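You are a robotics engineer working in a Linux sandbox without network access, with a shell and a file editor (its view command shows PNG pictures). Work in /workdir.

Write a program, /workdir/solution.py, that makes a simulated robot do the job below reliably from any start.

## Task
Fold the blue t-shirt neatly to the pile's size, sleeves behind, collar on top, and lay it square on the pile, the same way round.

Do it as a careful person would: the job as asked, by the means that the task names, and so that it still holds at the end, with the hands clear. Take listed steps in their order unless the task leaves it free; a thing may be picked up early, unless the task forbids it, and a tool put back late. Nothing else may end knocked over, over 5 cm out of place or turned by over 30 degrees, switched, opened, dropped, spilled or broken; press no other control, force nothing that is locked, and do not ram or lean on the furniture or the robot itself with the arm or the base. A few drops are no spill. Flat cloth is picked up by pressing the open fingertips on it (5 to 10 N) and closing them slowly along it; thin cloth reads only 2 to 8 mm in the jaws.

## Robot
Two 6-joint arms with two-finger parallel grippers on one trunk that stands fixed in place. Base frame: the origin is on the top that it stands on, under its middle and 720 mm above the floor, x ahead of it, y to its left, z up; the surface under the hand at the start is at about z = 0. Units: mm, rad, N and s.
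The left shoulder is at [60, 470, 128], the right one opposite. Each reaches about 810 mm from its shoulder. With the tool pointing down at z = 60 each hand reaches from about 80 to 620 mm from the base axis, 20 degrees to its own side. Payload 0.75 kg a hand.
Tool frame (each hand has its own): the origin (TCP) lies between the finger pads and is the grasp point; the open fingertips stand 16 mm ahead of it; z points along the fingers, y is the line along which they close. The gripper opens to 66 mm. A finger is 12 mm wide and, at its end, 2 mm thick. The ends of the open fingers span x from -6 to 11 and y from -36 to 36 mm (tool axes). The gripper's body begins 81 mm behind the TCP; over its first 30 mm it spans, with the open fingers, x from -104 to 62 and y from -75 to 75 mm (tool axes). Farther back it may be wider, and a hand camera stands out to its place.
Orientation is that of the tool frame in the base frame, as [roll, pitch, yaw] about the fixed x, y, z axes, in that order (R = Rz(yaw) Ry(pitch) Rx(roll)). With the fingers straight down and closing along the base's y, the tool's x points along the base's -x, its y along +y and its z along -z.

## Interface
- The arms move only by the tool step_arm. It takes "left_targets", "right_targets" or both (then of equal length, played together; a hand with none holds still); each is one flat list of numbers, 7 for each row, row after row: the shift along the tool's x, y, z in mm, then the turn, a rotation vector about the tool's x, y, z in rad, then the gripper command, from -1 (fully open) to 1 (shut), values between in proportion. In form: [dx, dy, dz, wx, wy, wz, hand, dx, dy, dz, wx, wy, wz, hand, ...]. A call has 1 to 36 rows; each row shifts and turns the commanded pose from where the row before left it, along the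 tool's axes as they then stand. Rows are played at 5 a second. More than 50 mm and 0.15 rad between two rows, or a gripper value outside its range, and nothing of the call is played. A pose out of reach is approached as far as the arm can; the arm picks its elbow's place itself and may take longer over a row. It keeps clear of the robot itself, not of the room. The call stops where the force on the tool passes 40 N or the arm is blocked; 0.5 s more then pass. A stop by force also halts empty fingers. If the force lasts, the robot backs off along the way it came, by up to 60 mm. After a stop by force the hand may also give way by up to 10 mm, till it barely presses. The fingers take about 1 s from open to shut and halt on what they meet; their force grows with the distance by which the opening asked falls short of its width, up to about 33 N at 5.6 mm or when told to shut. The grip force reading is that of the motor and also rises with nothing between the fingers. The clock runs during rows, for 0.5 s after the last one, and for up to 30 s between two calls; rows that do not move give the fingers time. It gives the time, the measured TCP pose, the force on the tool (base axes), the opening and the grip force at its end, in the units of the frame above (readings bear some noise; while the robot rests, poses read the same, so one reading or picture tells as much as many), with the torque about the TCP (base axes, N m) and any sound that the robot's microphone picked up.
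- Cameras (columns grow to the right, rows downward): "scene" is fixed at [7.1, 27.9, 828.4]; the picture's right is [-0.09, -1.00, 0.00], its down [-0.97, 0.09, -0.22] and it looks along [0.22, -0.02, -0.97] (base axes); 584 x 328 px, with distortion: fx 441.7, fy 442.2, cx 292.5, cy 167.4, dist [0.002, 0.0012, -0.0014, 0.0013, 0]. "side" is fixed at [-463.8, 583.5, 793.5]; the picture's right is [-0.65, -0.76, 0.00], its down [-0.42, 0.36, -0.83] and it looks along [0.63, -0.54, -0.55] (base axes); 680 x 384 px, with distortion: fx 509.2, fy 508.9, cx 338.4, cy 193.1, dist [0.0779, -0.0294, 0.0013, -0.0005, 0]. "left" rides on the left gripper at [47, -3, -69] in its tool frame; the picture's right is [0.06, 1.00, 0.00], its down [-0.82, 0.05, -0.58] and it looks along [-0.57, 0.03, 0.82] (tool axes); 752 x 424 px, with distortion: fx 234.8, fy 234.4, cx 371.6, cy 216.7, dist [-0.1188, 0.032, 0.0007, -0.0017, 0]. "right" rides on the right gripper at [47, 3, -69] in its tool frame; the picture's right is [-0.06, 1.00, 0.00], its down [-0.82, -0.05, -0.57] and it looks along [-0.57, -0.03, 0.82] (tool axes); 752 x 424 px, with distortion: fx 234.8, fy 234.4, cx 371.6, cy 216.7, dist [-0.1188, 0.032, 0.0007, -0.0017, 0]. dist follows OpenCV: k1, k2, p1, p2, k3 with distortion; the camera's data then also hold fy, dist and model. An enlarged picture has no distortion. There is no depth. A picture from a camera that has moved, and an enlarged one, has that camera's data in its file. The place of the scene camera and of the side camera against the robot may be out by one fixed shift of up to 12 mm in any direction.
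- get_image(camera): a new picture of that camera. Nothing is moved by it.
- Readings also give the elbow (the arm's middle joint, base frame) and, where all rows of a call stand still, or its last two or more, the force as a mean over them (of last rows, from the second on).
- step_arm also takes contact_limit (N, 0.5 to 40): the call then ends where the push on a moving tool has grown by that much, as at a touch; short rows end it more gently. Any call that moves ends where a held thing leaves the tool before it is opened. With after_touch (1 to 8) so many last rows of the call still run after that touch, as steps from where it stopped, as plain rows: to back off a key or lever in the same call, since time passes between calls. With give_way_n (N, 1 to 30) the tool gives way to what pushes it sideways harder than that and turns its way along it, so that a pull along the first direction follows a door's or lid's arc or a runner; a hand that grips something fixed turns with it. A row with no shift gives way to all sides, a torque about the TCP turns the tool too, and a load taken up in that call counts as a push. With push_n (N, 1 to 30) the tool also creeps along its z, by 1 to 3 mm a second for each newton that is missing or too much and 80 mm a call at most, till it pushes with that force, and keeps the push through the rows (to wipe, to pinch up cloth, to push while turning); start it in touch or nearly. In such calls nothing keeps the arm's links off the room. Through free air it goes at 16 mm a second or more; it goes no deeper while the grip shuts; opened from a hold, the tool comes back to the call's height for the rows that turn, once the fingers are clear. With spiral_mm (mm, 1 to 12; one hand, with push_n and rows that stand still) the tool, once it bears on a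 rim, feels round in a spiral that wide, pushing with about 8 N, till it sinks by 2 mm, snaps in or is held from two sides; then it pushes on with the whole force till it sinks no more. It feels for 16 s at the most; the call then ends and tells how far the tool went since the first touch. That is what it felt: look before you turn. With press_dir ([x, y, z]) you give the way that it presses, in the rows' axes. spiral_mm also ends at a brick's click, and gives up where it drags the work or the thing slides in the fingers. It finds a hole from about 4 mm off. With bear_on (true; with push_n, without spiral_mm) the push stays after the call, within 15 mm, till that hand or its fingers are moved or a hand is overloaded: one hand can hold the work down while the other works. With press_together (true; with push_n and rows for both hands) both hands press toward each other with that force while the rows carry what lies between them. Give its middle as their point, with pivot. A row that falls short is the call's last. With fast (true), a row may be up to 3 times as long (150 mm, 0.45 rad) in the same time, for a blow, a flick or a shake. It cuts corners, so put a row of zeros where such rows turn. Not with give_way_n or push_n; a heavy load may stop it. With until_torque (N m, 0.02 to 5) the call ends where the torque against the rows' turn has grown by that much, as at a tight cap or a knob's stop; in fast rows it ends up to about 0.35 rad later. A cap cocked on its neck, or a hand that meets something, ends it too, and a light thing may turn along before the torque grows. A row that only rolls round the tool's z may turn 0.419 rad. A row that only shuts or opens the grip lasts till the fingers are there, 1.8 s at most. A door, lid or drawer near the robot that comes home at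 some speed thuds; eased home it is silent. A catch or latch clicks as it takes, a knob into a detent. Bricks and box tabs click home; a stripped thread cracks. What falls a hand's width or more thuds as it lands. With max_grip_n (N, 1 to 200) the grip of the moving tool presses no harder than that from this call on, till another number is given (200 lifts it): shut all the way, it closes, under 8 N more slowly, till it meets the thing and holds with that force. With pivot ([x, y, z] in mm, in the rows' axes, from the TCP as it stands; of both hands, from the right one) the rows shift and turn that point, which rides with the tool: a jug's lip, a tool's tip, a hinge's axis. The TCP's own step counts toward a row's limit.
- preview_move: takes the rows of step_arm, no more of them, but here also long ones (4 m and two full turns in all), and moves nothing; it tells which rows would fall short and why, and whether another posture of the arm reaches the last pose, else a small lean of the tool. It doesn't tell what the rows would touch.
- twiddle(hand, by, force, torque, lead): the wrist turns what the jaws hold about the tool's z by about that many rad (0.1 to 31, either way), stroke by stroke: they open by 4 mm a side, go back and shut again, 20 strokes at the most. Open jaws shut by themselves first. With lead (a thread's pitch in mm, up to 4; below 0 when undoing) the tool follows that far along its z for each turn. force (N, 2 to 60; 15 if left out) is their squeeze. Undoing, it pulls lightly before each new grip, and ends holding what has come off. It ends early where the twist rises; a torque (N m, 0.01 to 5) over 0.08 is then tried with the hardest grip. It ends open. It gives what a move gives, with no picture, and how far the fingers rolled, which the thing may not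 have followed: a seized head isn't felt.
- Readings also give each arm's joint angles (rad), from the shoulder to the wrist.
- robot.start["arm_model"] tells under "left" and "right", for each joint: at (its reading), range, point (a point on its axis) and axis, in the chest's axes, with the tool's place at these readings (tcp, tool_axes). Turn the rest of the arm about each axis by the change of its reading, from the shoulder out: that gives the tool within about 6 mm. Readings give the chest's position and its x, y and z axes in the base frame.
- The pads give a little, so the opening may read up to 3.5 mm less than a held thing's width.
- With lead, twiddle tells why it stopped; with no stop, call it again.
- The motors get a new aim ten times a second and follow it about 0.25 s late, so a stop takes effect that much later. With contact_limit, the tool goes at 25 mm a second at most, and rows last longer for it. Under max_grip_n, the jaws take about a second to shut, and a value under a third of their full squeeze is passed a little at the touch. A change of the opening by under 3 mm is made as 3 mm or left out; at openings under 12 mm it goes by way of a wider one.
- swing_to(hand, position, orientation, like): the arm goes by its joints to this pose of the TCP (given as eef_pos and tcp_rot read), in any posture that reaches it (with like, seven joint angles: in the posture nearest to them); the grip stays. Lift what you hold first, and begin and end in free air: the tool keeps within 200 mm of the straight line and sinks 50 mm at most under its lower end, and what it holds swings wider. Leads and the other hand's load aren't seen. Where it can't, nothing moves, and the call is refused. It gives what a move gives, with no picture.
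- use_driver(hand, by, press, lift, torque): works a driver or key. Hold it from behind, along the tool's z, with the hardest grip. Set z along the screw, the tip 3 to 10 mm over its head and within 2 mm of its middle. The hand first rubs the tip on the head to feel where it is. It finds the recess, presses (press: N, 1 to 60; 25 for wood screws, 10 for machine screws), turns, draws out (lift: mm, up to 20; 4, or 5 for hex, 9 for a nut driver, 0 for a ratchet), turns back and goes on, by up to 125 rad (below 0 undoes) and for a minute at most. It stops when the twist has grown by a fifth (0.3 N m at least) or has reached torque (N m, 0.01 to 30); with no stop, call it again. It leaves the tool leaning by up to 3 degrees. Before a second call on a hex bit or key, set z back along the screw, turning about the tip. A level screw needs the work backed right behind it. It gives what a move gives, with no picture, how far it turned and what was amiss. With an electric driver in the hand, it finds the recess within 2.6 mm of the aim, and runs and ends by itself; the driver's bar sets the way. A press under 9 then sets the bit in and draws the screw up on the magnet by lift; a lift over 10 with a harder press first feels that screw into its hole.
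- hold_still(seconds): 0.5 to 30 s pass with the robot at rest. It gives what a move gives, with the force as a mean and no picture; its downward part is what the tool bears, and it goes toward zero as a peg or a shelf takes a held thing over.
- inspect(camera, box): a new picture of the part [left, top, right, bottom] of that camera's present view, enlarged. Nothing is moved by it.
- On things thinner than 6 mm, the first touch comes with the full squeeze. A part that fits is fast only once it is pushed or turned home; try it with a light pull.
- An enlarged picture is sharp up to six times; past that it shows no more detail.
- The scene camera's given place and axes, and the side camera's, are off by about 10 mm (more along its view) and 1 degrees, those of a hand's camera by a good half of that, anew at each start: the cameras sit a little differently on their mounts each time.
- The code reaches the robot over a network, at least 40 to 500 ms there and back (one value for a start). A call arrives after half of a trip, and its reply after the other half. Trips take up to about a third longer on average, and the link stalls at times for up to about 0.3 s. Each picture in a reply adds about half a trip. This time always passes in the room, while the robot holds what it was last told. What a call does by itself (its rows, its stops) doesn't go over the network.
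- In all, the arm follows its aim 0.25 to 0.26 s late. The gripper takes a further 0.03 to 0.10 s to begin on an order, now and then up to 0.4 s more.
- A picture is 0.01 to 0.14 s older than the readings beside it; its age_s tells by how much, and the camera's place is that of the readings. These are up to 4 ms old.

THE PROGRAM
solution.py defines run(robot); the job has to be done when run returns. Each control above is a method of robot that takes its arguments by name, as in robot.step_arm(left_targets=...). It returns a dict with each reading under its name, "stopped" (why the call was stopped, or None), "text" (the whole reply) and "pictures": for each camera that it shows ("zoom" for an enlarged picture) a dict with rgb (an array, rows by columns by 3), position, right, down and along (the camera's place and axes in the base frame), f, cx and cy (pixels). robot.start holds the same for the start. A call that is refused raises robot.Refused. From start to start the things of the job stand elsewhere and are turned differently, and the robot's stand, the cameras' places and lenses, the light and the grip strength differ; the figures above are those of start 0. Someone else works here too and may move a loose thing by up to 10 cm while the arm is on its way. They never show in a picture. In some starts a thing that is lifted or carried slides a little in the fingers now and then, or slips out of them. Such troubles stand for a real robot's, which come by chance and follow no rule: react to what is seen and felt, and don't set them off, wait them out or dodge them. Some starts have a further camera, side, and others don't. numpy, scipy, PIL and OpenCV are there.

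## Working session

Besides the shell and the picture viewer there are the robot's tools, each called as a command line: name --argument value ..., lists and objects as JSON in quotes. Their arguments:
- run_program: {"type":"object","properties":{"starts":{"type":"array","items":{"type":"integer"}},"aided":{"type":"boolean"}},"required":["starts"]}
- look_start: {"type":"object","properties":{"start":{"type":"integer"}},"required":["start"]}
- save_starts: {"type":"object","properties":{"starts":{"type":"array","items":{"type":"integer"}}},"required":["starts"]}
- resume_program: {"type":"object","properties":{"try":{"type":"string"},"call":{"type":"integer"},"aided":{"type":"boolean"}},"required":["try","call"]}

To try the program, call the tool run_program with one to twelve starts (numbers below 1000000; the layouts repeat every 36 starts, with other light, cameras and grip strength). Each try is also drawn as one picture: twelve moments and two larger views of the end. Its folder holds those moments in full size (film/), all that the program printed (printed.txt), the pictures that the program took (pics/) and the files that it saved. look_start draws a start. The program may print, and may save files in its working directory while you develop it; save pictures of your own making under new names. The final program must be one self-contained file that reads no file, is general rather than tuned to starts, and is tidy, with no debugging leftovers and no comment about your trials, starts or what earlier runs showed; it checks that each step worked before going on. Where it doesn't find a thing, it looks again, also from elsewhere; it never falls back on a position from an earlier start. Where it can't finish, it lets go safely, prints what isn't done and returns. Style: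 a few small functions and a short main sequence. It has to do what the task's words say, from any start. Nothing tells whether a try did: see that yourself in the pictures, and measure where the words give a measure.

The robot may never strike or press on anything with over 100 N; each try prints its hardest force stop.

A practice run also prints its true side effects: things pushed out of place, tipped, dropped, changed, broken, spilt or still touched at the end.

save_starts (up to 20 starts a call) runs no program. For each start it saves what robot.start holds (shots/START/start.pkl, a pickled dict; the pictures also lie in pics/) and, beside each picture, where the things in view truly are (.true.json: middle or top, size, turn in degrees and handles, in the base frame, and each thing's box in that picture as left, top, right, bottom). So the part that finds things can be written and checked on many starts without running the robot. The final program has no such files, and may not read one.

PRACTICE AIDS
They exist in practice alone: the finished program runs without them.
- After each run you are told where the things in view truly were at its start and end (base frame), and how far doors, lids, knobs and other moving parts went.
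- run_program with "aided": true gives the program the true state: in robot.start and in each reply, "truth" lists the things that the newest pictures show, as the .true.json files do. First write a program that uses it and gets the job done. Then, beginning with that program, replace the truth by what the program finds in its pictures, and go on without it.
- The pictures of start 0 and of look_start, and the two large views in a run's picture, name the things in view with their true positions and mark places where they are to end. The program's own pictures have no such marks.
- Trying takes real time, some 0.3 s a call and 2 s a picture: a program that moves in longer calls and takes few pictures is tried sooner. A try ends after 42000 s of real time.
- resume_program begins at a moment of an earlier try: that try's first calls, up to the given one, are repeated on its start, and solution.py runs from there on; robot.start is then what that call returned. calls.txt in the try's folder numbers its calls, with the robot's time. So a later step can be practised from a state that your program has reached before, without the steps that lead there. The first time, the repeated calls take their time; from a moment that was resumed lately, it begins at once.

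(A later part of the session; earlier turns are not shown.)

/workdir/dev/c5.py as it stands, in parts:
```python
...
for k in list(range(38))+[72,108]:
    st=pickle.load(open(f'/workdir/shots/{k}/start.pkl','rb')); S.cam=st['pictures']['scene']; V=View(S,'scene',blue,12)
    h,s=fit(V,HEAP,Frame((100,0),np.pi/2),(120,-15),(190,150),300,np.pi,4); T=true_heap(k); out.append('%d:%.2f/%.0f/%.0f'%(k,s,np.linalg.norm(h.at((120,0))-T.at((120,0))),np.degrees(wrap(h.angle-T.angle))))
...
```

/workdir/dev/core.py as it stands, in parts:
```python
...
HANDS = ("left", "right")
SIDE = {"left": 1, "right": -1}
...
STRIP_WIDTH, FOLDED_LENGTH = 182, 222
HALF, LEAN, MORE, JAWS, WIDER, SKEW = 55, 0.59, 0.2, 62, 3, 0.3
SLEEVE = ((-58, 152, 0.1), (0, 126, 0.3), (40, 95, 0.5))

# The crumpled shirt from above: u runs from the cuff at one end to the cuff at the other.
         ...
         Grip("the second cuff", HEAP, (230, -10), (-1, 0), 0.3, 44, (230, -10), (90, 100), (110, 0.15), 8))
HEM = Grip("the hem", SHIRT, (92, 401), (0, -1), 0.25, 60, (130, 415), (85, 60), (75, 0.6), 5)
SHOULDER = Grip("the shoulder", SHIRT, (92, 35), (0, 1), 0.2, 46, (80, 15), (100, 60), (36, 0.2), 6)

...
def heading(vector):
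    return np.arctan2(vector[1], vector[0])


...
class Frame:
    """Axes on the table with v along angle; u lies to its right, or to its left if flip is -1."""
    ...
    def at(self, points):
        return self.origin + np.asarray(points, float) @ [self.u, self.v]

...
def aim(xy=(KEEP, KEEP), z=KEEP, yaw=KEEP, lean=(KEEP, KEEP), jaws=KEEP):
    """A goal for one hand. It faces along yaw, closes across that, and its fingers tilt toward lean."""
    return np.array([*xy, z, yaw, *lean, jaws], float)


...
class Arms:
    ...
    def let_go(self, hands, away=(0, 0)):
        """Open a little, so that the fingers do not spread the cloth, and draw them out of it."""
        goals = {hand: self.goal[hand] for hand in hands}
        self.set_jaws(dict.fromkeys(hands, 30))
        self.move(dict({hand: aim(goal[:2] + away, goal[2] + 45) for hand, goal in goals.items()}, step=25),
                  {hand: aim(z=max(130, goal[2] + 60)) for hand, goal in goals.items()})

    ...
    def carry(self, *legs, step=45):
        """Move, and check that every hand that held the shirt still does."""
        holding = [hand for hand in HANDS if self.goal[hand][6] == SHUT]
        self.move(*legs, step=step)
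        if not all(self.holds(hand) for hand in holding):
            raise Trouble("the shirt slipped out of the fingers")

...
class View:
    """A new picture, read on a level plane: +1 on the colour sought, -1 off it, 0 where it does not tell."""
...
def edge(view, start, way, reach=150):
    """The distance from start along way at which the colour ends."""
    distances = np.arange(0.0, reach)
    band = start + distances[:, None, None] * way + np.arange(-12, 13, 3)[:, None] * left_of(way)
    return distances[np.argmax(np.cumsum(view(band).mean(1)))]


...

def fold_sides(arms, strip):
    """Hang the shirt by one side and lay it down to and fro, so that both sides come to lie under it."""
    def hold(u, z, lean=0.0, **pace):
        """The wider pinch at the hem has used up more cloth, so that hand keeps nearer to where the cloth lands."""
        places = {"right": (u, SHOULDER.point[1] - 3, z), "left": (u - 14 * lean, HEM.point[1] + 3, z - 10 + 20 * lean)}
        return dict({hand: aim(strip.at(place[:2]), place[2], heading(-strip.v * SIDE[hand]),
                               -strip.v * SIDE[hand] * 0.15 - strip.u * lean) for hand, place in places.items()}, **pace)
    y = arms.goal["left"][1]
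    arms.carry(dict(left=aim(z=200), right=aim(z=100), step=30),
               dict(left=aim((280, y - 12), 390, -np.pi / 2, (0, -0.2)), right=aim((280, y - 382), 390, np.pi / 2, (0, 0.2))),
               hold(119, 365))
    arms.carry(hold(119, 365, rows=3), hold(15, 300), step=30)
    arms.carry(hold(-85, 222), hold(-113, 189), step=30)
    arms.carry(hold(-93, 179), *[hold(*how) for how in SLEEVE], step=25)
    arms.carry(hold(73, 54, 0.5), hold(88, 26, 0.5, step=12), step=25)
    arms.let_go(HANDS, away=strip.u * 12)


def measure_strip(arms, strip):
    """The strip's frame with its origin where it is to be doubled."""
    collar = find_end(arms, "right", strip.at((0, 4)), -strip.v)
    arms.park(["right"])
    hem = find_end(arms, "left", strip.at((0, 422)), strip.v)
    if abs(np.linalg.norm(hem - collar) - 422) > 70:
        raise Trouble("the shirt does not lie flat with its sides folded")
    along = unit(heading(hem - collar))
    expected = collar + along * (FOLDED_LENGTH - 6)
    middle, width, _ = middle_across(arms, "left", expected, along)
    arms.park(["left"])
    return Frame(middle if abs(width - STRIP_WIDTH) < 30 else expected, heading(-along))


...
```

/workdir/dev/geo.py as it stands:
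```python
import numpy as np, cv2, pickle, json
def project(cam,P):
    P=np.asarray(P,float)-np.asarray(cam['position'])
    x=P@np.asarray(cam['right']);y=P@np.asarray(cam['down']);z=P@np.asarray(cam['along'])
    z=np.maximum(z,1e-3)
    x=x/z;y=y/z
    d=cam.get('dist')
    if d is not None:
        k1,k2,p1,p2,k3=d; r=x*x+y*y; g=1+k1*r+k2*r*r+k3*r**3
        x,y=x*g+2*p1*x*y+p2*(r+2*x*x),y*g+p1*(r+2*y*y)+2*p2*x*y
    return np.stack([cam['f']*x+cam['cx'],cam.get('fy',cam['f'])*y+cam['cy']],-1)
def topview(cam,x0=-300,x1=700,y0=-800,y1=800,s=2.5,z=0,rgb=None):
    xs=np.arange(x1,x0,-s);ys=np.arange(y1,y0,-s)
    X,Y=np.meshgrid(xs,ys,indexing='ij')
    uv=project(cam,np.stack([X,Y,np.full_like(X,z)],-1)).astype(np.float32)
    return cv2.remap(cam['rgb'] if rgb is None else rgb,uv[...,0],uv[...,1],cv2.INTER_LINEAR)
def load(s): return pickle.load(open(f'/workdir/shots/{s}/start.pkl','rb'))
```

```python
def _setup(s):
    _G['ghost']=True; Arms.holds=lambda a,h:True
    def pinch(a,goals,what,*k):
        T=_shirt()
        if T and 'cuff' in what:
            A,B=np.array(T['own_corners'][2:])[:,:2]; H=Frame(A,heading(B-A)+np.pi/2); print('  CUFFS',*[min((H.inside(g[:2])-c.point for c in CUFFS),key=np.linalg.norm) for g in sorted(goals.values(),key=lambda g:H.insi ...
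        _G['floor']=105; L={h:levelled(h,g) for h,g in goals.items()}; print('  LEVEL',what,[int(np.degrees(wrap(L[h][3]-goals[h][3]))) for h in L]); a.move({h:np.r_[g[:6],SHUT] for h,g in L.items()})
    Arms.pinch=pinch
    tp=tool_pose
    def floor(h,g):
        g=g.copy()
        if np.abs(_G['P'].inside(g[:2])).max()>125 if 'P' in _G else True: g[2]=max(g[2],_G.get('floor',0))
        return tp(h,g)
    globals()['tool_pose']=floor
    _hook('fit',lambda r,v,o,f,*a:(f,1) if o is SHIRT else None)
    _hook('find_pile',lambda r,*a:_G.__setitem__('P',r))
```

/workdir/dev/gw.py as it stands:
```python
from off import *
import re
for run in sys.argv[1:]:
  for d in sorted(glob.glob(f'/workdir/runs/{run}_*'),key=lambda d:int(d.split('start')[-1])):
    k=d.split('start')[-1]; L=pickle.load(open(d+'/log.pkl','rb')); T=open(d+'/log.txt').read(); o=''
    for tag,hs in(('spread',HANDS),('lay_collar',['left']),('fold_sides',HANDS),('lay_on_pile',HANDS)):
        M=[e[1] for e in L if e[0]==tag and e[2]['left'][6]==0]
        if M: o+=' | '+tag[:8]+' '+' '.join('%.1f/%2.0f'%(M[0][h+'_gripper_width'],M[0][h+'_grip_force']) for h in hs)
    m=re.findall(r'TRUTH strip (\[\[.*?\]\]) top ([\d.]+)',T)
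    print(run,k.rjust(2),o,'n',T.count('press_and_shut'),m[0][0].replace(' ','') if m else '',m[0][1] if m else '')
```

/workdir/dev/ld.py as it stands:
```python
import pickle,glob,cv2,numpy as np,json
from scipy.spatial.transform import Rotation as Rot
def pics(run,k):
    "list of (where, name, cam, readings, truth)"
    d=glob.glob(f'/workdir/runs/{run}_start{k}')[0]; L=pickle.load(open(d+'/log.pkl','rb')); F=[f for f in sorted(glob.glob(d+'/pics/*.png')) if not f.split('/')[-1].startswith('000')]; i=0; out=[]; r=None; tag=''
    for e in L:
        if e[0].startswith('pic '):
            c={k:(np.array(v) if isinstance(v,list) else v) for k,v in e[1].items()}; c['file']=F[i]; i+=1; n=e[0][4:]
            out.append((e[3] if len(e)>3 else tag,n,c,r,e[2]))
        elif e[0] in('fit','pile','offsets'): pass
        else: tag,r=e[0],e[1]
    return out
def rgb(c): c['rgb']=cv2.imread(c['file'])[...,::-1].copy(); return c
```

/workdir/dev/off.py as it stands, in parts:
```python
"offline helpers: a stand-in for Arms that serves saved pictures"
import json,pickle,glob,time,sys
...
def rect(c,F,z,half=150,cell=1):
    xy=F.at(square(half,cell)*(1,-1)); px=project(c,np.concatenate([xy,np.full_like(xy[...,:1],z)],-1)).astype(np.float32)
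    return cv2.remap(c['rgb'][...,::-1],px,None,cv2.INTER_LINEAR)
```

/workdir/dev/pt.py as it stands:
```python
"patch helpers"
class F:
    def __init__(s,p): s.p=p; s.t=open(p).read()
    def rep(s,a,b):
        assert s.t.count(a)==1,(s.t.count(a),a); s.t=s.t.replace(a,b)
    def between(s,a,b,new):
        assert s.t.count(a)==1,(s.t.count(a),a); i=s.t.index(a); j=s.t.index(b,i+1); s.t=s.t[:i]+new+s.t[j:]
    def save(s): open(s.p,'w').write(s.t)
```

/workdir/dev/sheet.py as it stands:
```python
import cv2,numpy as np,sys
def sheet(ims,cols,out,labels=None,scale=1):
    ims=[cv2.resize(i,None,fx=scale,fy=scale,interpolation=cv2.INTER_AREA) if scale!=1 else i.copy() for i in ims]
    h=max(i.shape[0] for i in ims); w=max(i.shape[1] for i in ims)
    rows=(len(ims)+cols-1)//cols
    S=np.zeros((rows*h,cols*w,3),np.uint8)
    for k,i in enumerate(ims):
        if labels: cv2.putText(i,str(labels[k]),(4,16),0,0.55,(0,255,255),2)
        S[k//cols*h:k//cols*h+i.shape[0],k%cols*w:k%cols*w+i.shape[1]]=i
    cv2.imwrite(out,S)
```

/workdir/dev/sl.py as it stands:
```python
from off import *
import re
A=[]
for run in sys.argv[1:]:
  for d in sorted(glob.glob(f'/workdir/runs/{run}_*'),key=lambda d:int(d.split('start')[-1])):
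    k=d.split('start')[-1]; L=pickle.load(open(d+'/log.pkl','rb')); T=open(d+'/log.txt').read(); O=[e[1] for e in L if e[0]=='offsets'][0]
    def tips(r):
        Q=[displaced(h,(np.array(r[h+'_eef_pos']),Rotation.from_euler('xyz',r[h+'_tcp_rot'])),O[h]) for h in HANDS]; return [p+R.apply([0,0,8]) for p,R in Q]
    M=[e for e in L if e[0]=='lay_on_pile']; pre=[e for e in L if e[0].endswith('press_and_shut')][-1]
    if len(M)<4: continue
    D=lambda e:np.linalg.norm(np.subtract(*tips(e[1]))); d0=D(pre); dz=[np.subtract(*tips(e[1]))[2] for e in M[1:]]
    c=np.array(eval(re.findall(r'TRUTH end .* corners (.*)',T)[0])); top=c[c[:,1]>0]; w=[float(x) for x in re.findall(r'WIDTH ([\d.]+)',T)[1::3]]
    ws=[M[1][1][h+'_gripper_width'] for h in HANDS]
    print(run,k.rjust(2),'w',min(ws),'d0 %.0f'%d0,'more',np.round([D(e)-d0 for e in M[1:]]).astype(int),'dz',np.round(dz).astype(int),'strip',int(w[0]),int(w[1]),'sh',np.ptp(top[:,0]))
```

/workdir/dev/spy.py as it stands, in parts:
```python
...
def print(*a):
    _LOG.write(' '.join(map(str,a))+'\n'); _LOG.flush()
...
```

View /workdir/view/a.png

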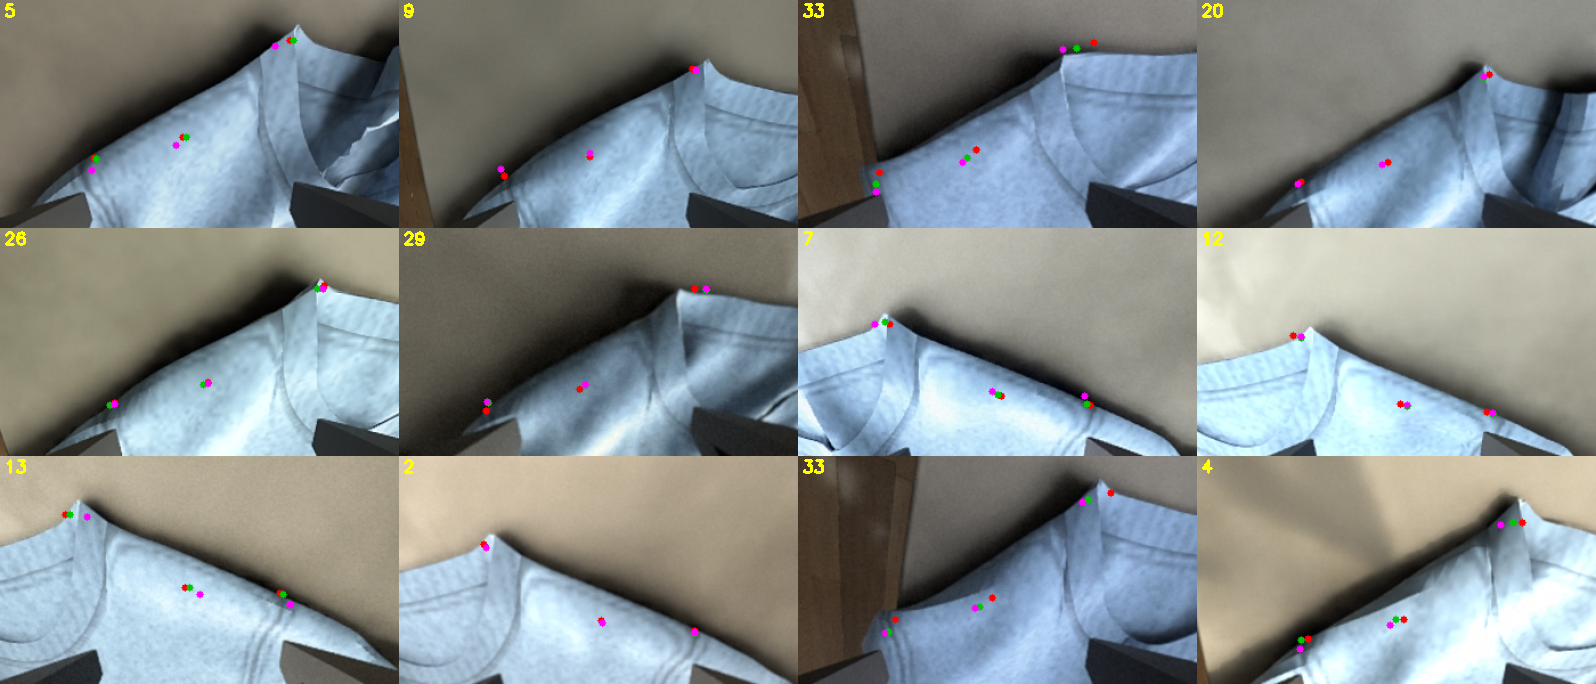

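```bash
cd /workdir/dev; python3 - <<'E'
from pt import F
f=F('core.py')
f.rep("SLEEVE = ((-58, 152, 0.1), (0, 126, 0.3), (40, 95, 0.5))\n","")
f.rep("HALF, LEAN, MORE, JAWS, WIDER, SKEW = 55, 0.59,","HALF, LEAN, MORE, JAWS, WIDER, SKEW = 57, 0.59,")
f.rep('(92, 401)','(96, 401)'); f.rep('(92, 35), (0, 1), 0.2, 46, (80, 15), (100, 60)','(96, 36), (0, 1), 0.2, 46, (62, 8), (80, 50)')
f.between("def fold_sides","def measure_strip",'''def landing_errors(arms, strip):
    """For each hand: how much farther along u than usual the first side's edge has come to lie."""
    usual = {"right": (40, 112), "left": (-42, 400)}
    return {hand: np.clip(edge(View(arms, hand, blue, 3), strip.at((u - 35, v)), strip.u, 70) - 35, -24, 16)
            for hand, (u, v) in usual.items()}


def fold_sides(arms, strip):
    """Hang the shirt by one side and lay it down to and fro, so that both sides come to lie under it.
    The way back is suited to where the first side has landed."""
    errors = dict.fromkeys(HANDS, 0)

    def hold(u, z, lean=0.0, **pace):
        """The wider pinch at the hem has used up more cloth, so that hand keeps nearer to where the cloth lands."""
        places = {"right": (u, SHOULDER.point[1] - 3, z), "left": (u - 14 * lean, HEM.point[1] + 3, z - 10 + 20 * lean)}
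        goals = {}
        for hand, (u, v, z) in places.items():
            facing = -strip.v * SIDE[hand]
            goals[hand] = aim(strip.at((u + 1.2 * errors[hand], v)), z * (1 + errors[hand] / 380), heading(facing),
                              0.15 * facing - lean * strip.u)
        return dict(goals, **pace)
    y = arms.goal["left"][1]
    arms.carry(dict(left=aim(z=200), right=aim(z=100), step=30),
               dict(left=aim((280, y - 12), 390, -np.pi / 2, (0, -0.2)), right=aim((280, y - 382), 390, np.pi / 2, (0, 0.2))),
               hold(119, 369))
    arms.carry(hold(119, 369, rows=3), hold(15, 304), step=30)
    arms.carry(hold(-85, 226), hold(-116, 191), step=30)
    errors = landing_errors(arms, strip)
    print("errors", errors)
    arms.carry(hold(-119, 187), hold(-99, 177), hold(-62, 152, 0.1), hold(-8, 120, 0.3), hold(32, 90, 0.5), step=25)
    arms.carry(hold(65, 54, 0.5), hold(80, 26, 0.5, step=12), step=25)
    arms.let_go(HANDS, away=strip.u * 12)


''')
f.save()
E
cat core.py spy.py ghost.py > ../solution.py; for k in 5 33 23 1; do python3 fake.py $k 2>&1 | grep -v "Warn\|fillPoly"; grep -E "STRIP|CRASH|errors" /tmp/log.txt; grep WARN /tmp/log.txt | tr ' ' '\n' | grep -E "fold_s"; done; python3 sl.py 027; python3 gw.py 027 | cut -c1-140
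```

```text
  STRIP at [ 265.8 -364.9]
errors {'right': np.float64(-24.0), 'left': np.float64(-24.0)}
  STRIP at [ 265.8 -294.9]
errors {'right': np.float64(-24.0), 'left': np.float64(-24.0)}
  STRIP at [ 396.5 -127.1]
errors {'right': np.float64(-24.0), 'left': np.float64(-24.0)}
fold_sides/windowr:-19
  STRIP at [416.  -62.1]
errors {'right': np.float64(16.0), 'left': np.float64(-24.0)}
027  2 w 5.6 d0 83 more [11 12 12 10 11 11 13] dz [ 1  0  7  3  4  8 19] strip 186 153 sh 187
027  5 w 6.4 d0 97 more [12 11 11 10 10 11 10  9] dz [ -3   0   3 -11  -2  -4  -7  -4] strip 189 185 sh 215
027  7 w 5.6 d0 93 more [15 13 12 13 11 11  8] dz [5 6 5 3 5 5 4] strip 187 162 sh 177
027  9 w 5.0 d0 86 more [10 10  9 11 10  8  3] dz [-8 -4  1 -8 -3 -6 -6] strip 186 193 sh 211
027 12 w 5.5 d0 83 more [ 5  4  5  8 11 11 10] dz [6 2 4 7 3 4 4] strip 176 180 sh 174
027 13 w 5.8 d0 84 more [6 6 7 7 8 7 6] dz [5 5 3 3 3 2 4] strip 189 186 sh 199
027 20 w 5.8 d0 99 more [11 12 13 12  9  5  2] dz [-4  0 -2 -7 -2 -6 -8] strip 188 175 sh 198
027 23 w 5.5 d0 97 more [ 8  9  9 10 11 10  8] dz [ 4  1  2  2 11  3  0] strip 180 182 sh 207
027 25 w 6.1 d0 94 more [12 11 12 11 11 10  6] dz [3 3 3 2 3 3 3] strip 185 181 sh 184
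027 26 w 5.5 d0 84 more [15 15 14 13 11  9  5] dz [-6 -1 -3 -5 -6 -7 -4] strip 195 183 sh 210
027 29 w 5.9 d0 86 more [6 7 7 8 7 8 7] dz [-1 -3 -3 -2  0 -6 -8] strip 161 186 sh 172
027 33 w 5.9 d0 98 more [10  9  9  9 12 11  9  8] dz [-2 -3 -2 -4 -5 -3 -4 -7] strip 193 181 sh 231
027  2  | spread 2.8/32 3.4/29 | lay_coll 3.4/29 | fold_sid 3.1/28 3.4/33 | lay_on_p 5.6/27 6.2/23 n 4 [[-43,427,2],[41,434,2],[-57,85,15],[
027  5  | spread 3.4/23 3.4/24 | lay_coll 3.1/24 | fold_sid 3.0/23 3.4/23 | lay_on_p 6.9/14 6.4/15 n 6 [[31,425,1],[-41,420,1],[40,113,1],[-
027  7  | spread 3.2/29 4.1/25 | lay_coll 3.6/32 | fold_sid 3.6/31 3.4/33 | lay_on_p 6.2/24 5.6/26 n 4 [[-41,435,2],[51,426,2],[-61,88,15],[
027  9  | spread 3.6/29 3.1/30 | lay_coll 3.8/30 | fold_sid 3.8/30 3.6/33 | lay_on_p 5.0/21 6.3/27 n 4 [[43,423,2],[-40,415,2],[50,100,1],[-
027 12  | spread 3.1/33 3.4/32 | lay_coll 3.9/33 | fold_sid 3.6/33 3.1/33 | lay_on_p 6.0/28 5.5/28 n 4 [[-30,428,2],[46,435,2],[-64,94,11],[
027 13  | spread 3.2/22 4.7/14 | lay_coll 4.1/17 | fold_sid 4.0/16 3.8/22 | lay_on_p 5.8/17 5.8/18 n 8 [[-28,413,2],[54,413,2],[-56,82,10],[
027 20  | spread 4.5/16 3.6/17 | lay_coll 3.4/17 | fold_sid 3.4/16 3.4/16 | lay_on_p 5.9/21 5.8/15 n 10 [[17,425,1],[-61,425,2],[36,114,1],[
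027 23  | spread 3.4/20 4.0/24 | lay_coll 4.0/23 | fold_sid 4.0/23 3.4/16 | lay_on_p 5.5/20 6.8/15 n 7 [[-21,425,2],[42,437,6],[-56,91,10],[
027 25  | spread 3.2/23 2.6/34 | lay_coll 3.8/30 | fold_sid 3.8/29 3.2/27 | lay_on_p 6.1/23 6.1/30 n 4 [[-27,426,2],[56,429,2],[-55,89,13],[
027 26  | spread 3.1/26 3.5/24 | lay_coll 3.6/16 | fold_sid 3.6/16 4.0/16 | lay_on_p 5.9/16 5.5/15 n 6 [[31,421,3],[-41,418,2],[37,100,1],[-
027 29  | spread 2.3/22 3.1/20 | lay_coll 3.1/22 | fold_sid 3.1/22 3.9/22 | lay_on_p 5.9/20 6.2/16 n 7 [[14,423,2],[-22,405,2],[34,100,1],[-
027 33  | spread 4.0/33 3.4/33 | lay_coll 3.1/33 | fold_sid 3.1/33 3.4/34 | lay_on_p 5.9/22 5.9/23 n 5 [[40,425,2],[-27,415,2],[30,89,1],[-6
```

```bash
cd /workdir/dev; grep -il "force" ../runs/009_*/log.txt | head; grep -i -B1 -A3 "stop\|passed" ../runs/009_*/log.txt | cut -c1-220 | head -30; cat > wv.py <<'E'
from off import *
ims=[];lab=[]
for k in (0,1,2,3,6,7,8,12,13,14,15,16,17,19,21,22,23,24,25,34,35):
    s=pickle.load(open(f'/workdir/shots/{k}/start.pkl','rb')); c=s['pictures']['scene']; im=rect(c,Frame((520,0),0),0,200,1.8).copy()
    for x in(540,580,620): y=int(111-(x-520)/1.8); cv2.line(im,(0,y),(30,y),(0,0,255),1); cv2.putText(im,str(x),(32,y+4),0,.35,(0,0,255))
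    ims.append(im); lab.append(str(k))
sheet(ims,7,'/workdir/view/a.png',lab,1)
E
python3 wv.py
```

```text
../runs/009_start0/log.txt
../runs/009_start12/log.txt
../runs/009_start14/log.txt
../runs/009_start2/log.txt
../runs/009_start26/log.txt
../runs/009_start3/log.txt
../runs/009_start4/log.txt
../runs/009_start8/log.txt
../runs/009_start0/log.txt-    F cmd [244.  21.  14.] off [2.1 0.9 3.7] rot [ 0.5 -0.4  0.1] tilt 12 F [1.0, 3.2, 3.9] w 2.0 gf 33
../runs/009_start0/log.txt:fold wall 18 clock 62.8 stopped in row 3 (left hand): the force on the tool passed its limit at 48 N (the readings
../runs/009_start0/log.txt-    N cmd [248. 303.  34.] off [121.7 -27.2 -13.6] rot [-14.8 -35.8   3.3] tilt 13 F [-8.2, 3.9, 1.9] w 4.4 gf 31
../runs/009_start0/log.txt-    F cmd [270.  16.  34.] off [-21.5   4.4 -15.6] rot [ -0.2 -39.5  -2. ] tilt 12 F [3.9, 13.8, 2.9] w 2.0 gf 33
../runs/009_start0/log.txt:    TEXT stops so far: 1, the hardest at 48 N stopped in row 3 (left hand): the force on the tool passed its limit at 48 N (the readings are from after the stop); the commanded pose is now the 
../runs/009_start0/log.txt-open wall 26 clock 65.2 
../runs/009_start0/log.txt-    N cmd [369. 275. 130.] off [ -0.3   1.4 -10. ] rot [0.5 1.4 0.5] tilt 12 F [1.1, 0.9, -7.0] w 30.4 gf 0
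../runs/009_start0/log.txt-    F cmd [248.  21. 130.] off [  0.9  -3.5 -12.5] rot [-1.   0.7 -0.2] tilt 11 F [0.1, -0.4, -7.4] w 30.0 gf 0
../runs/009_start0/log.txt:    TEXT stops so far: 1, the hardest at 48 N
../runs/009_start0/log.txt-park wall 2 clock 68.8 
../runs/009_start0/log.txt-    N cmd [330. 540. 280.] off [-0.2 -1.6 -4.1] rot [-0.8  0.7 -0.1] tilt 1 F [-7.5, -3.3, -8.3] w 66.0 gf 0
../runs/009_start0/log.txt-    F cmd [ 330. -376.  280.] off [ 1.1 -3.5 -7.7] rot [ 0.7  1.8 -0.3] tilt 2 F [0.1, 0.9, -7.3] w 66.0 gf 0
../runs/009_start0/log.txt:    TEXT stops so far: 1, the hardest at 48 N
../runs/009_start0/log.txt-    TRUTH [[362.0, 298.0, 2.0], [441.0, 370.0, 14.0], [326.0, 74.0, 6.0], [221.0, 12.0, 2.0]] neck [372.  67.  22.] open 0.46 top 58.0 {}
../runs/009_start0/log.txt-over wall 10 clock 75.5 
../runs/009_start0/log.txt-    N cmd [280.  -1.  14.] off [ 5.4 -2.4  9.7] rot [-0.1 -0.4 -0.1] tilt 32 F [0.5, -2.0, 12.6] w 44.0 gf 0
../runs/009_start0/log.txt-    F cmd [418. -25.  14.] off [ 0.2 -1.   3. ] rot [0.4 0.7 0. ] tilt 26 F [-12.0, -11.4, 1.3] w 44.0 gf 0
../runs/009_start0/log.txt:    TEXT stops so far: 1, the hardest at 48 N
../runs/009_start0/log.txt-close wall 25 clock 77.8 
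../runs/009_start0/log.txt-    N cmd [280.  -1.  14.] off [ 8.1 -1.7  8.5] rot [-0.2 -0.6  0.1] tilt 32 F [-0.8, 4.4, 8.9] w 2.8 gf 26
../runs/009_start0/log.txt-    F cmd [418. -25.  14.] off [ 0.  -1.2  0.7] rot [ 0.4  0.7 -0. ] tilt 26 F [-4.5, -4.9, 1.5] w 0.2 gf 0
../runs/009_start0/log.txt:    TEXT stops so far: 1, the hardest at 48 N
../runs/009_start0/log.txt-lift wall 59 clock 85.4 
../runs/009_start0/log.txt-    N cmd [ 349. -137.  467.] off [ 7.6 -2.6 -5.9] rot [0.5 0.3 0.6] tilt 83 F [4.1, -6.8, 5.6] w 2.8 gf 26
../runs/009_start0/log.txt-    F cmd [ 378. -274.  467.] off [ 2.9 -7.7  3.5] rot [ 1.2 -0.  -0.1] tilt 27 F [3.1, 1.6, 8.7] w 0.2 gf 0
../runs/009_start0/log.txt:    TEXT stops so far: 1, the hardest at 48 N
../runs/009_start0/log.txt-    TRUTH [[443.0, -101.0, 122.0], [301.0, -111.0, 3.0], [406.0, -184.0, 60.0], [327.0, -140.0, 413.0]] neck [ 441. -162.  311.] open 0.14 top 475.0 {}
../runs/009_start0/log.txt-lay wall 55 clock 90.5 
../runs/009_start0/log.txt-    N cmd [ 355. -135.   74.] off [-0.3 -0.7 -1.3] rot [ 0.4  0.6 -0. ] tilt 45 F [-2.2, 1.3, 4.6] w 2.8 gf 26
../runs/009_start0/log.txt-    F cmd [ 385. -272.   74.] off [-4.5 -2.  -0.6] rot [0.6 1.  0.2] tilt 9 F [-9.4, -4.1, 0.7] w 0.2 gf 0
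```

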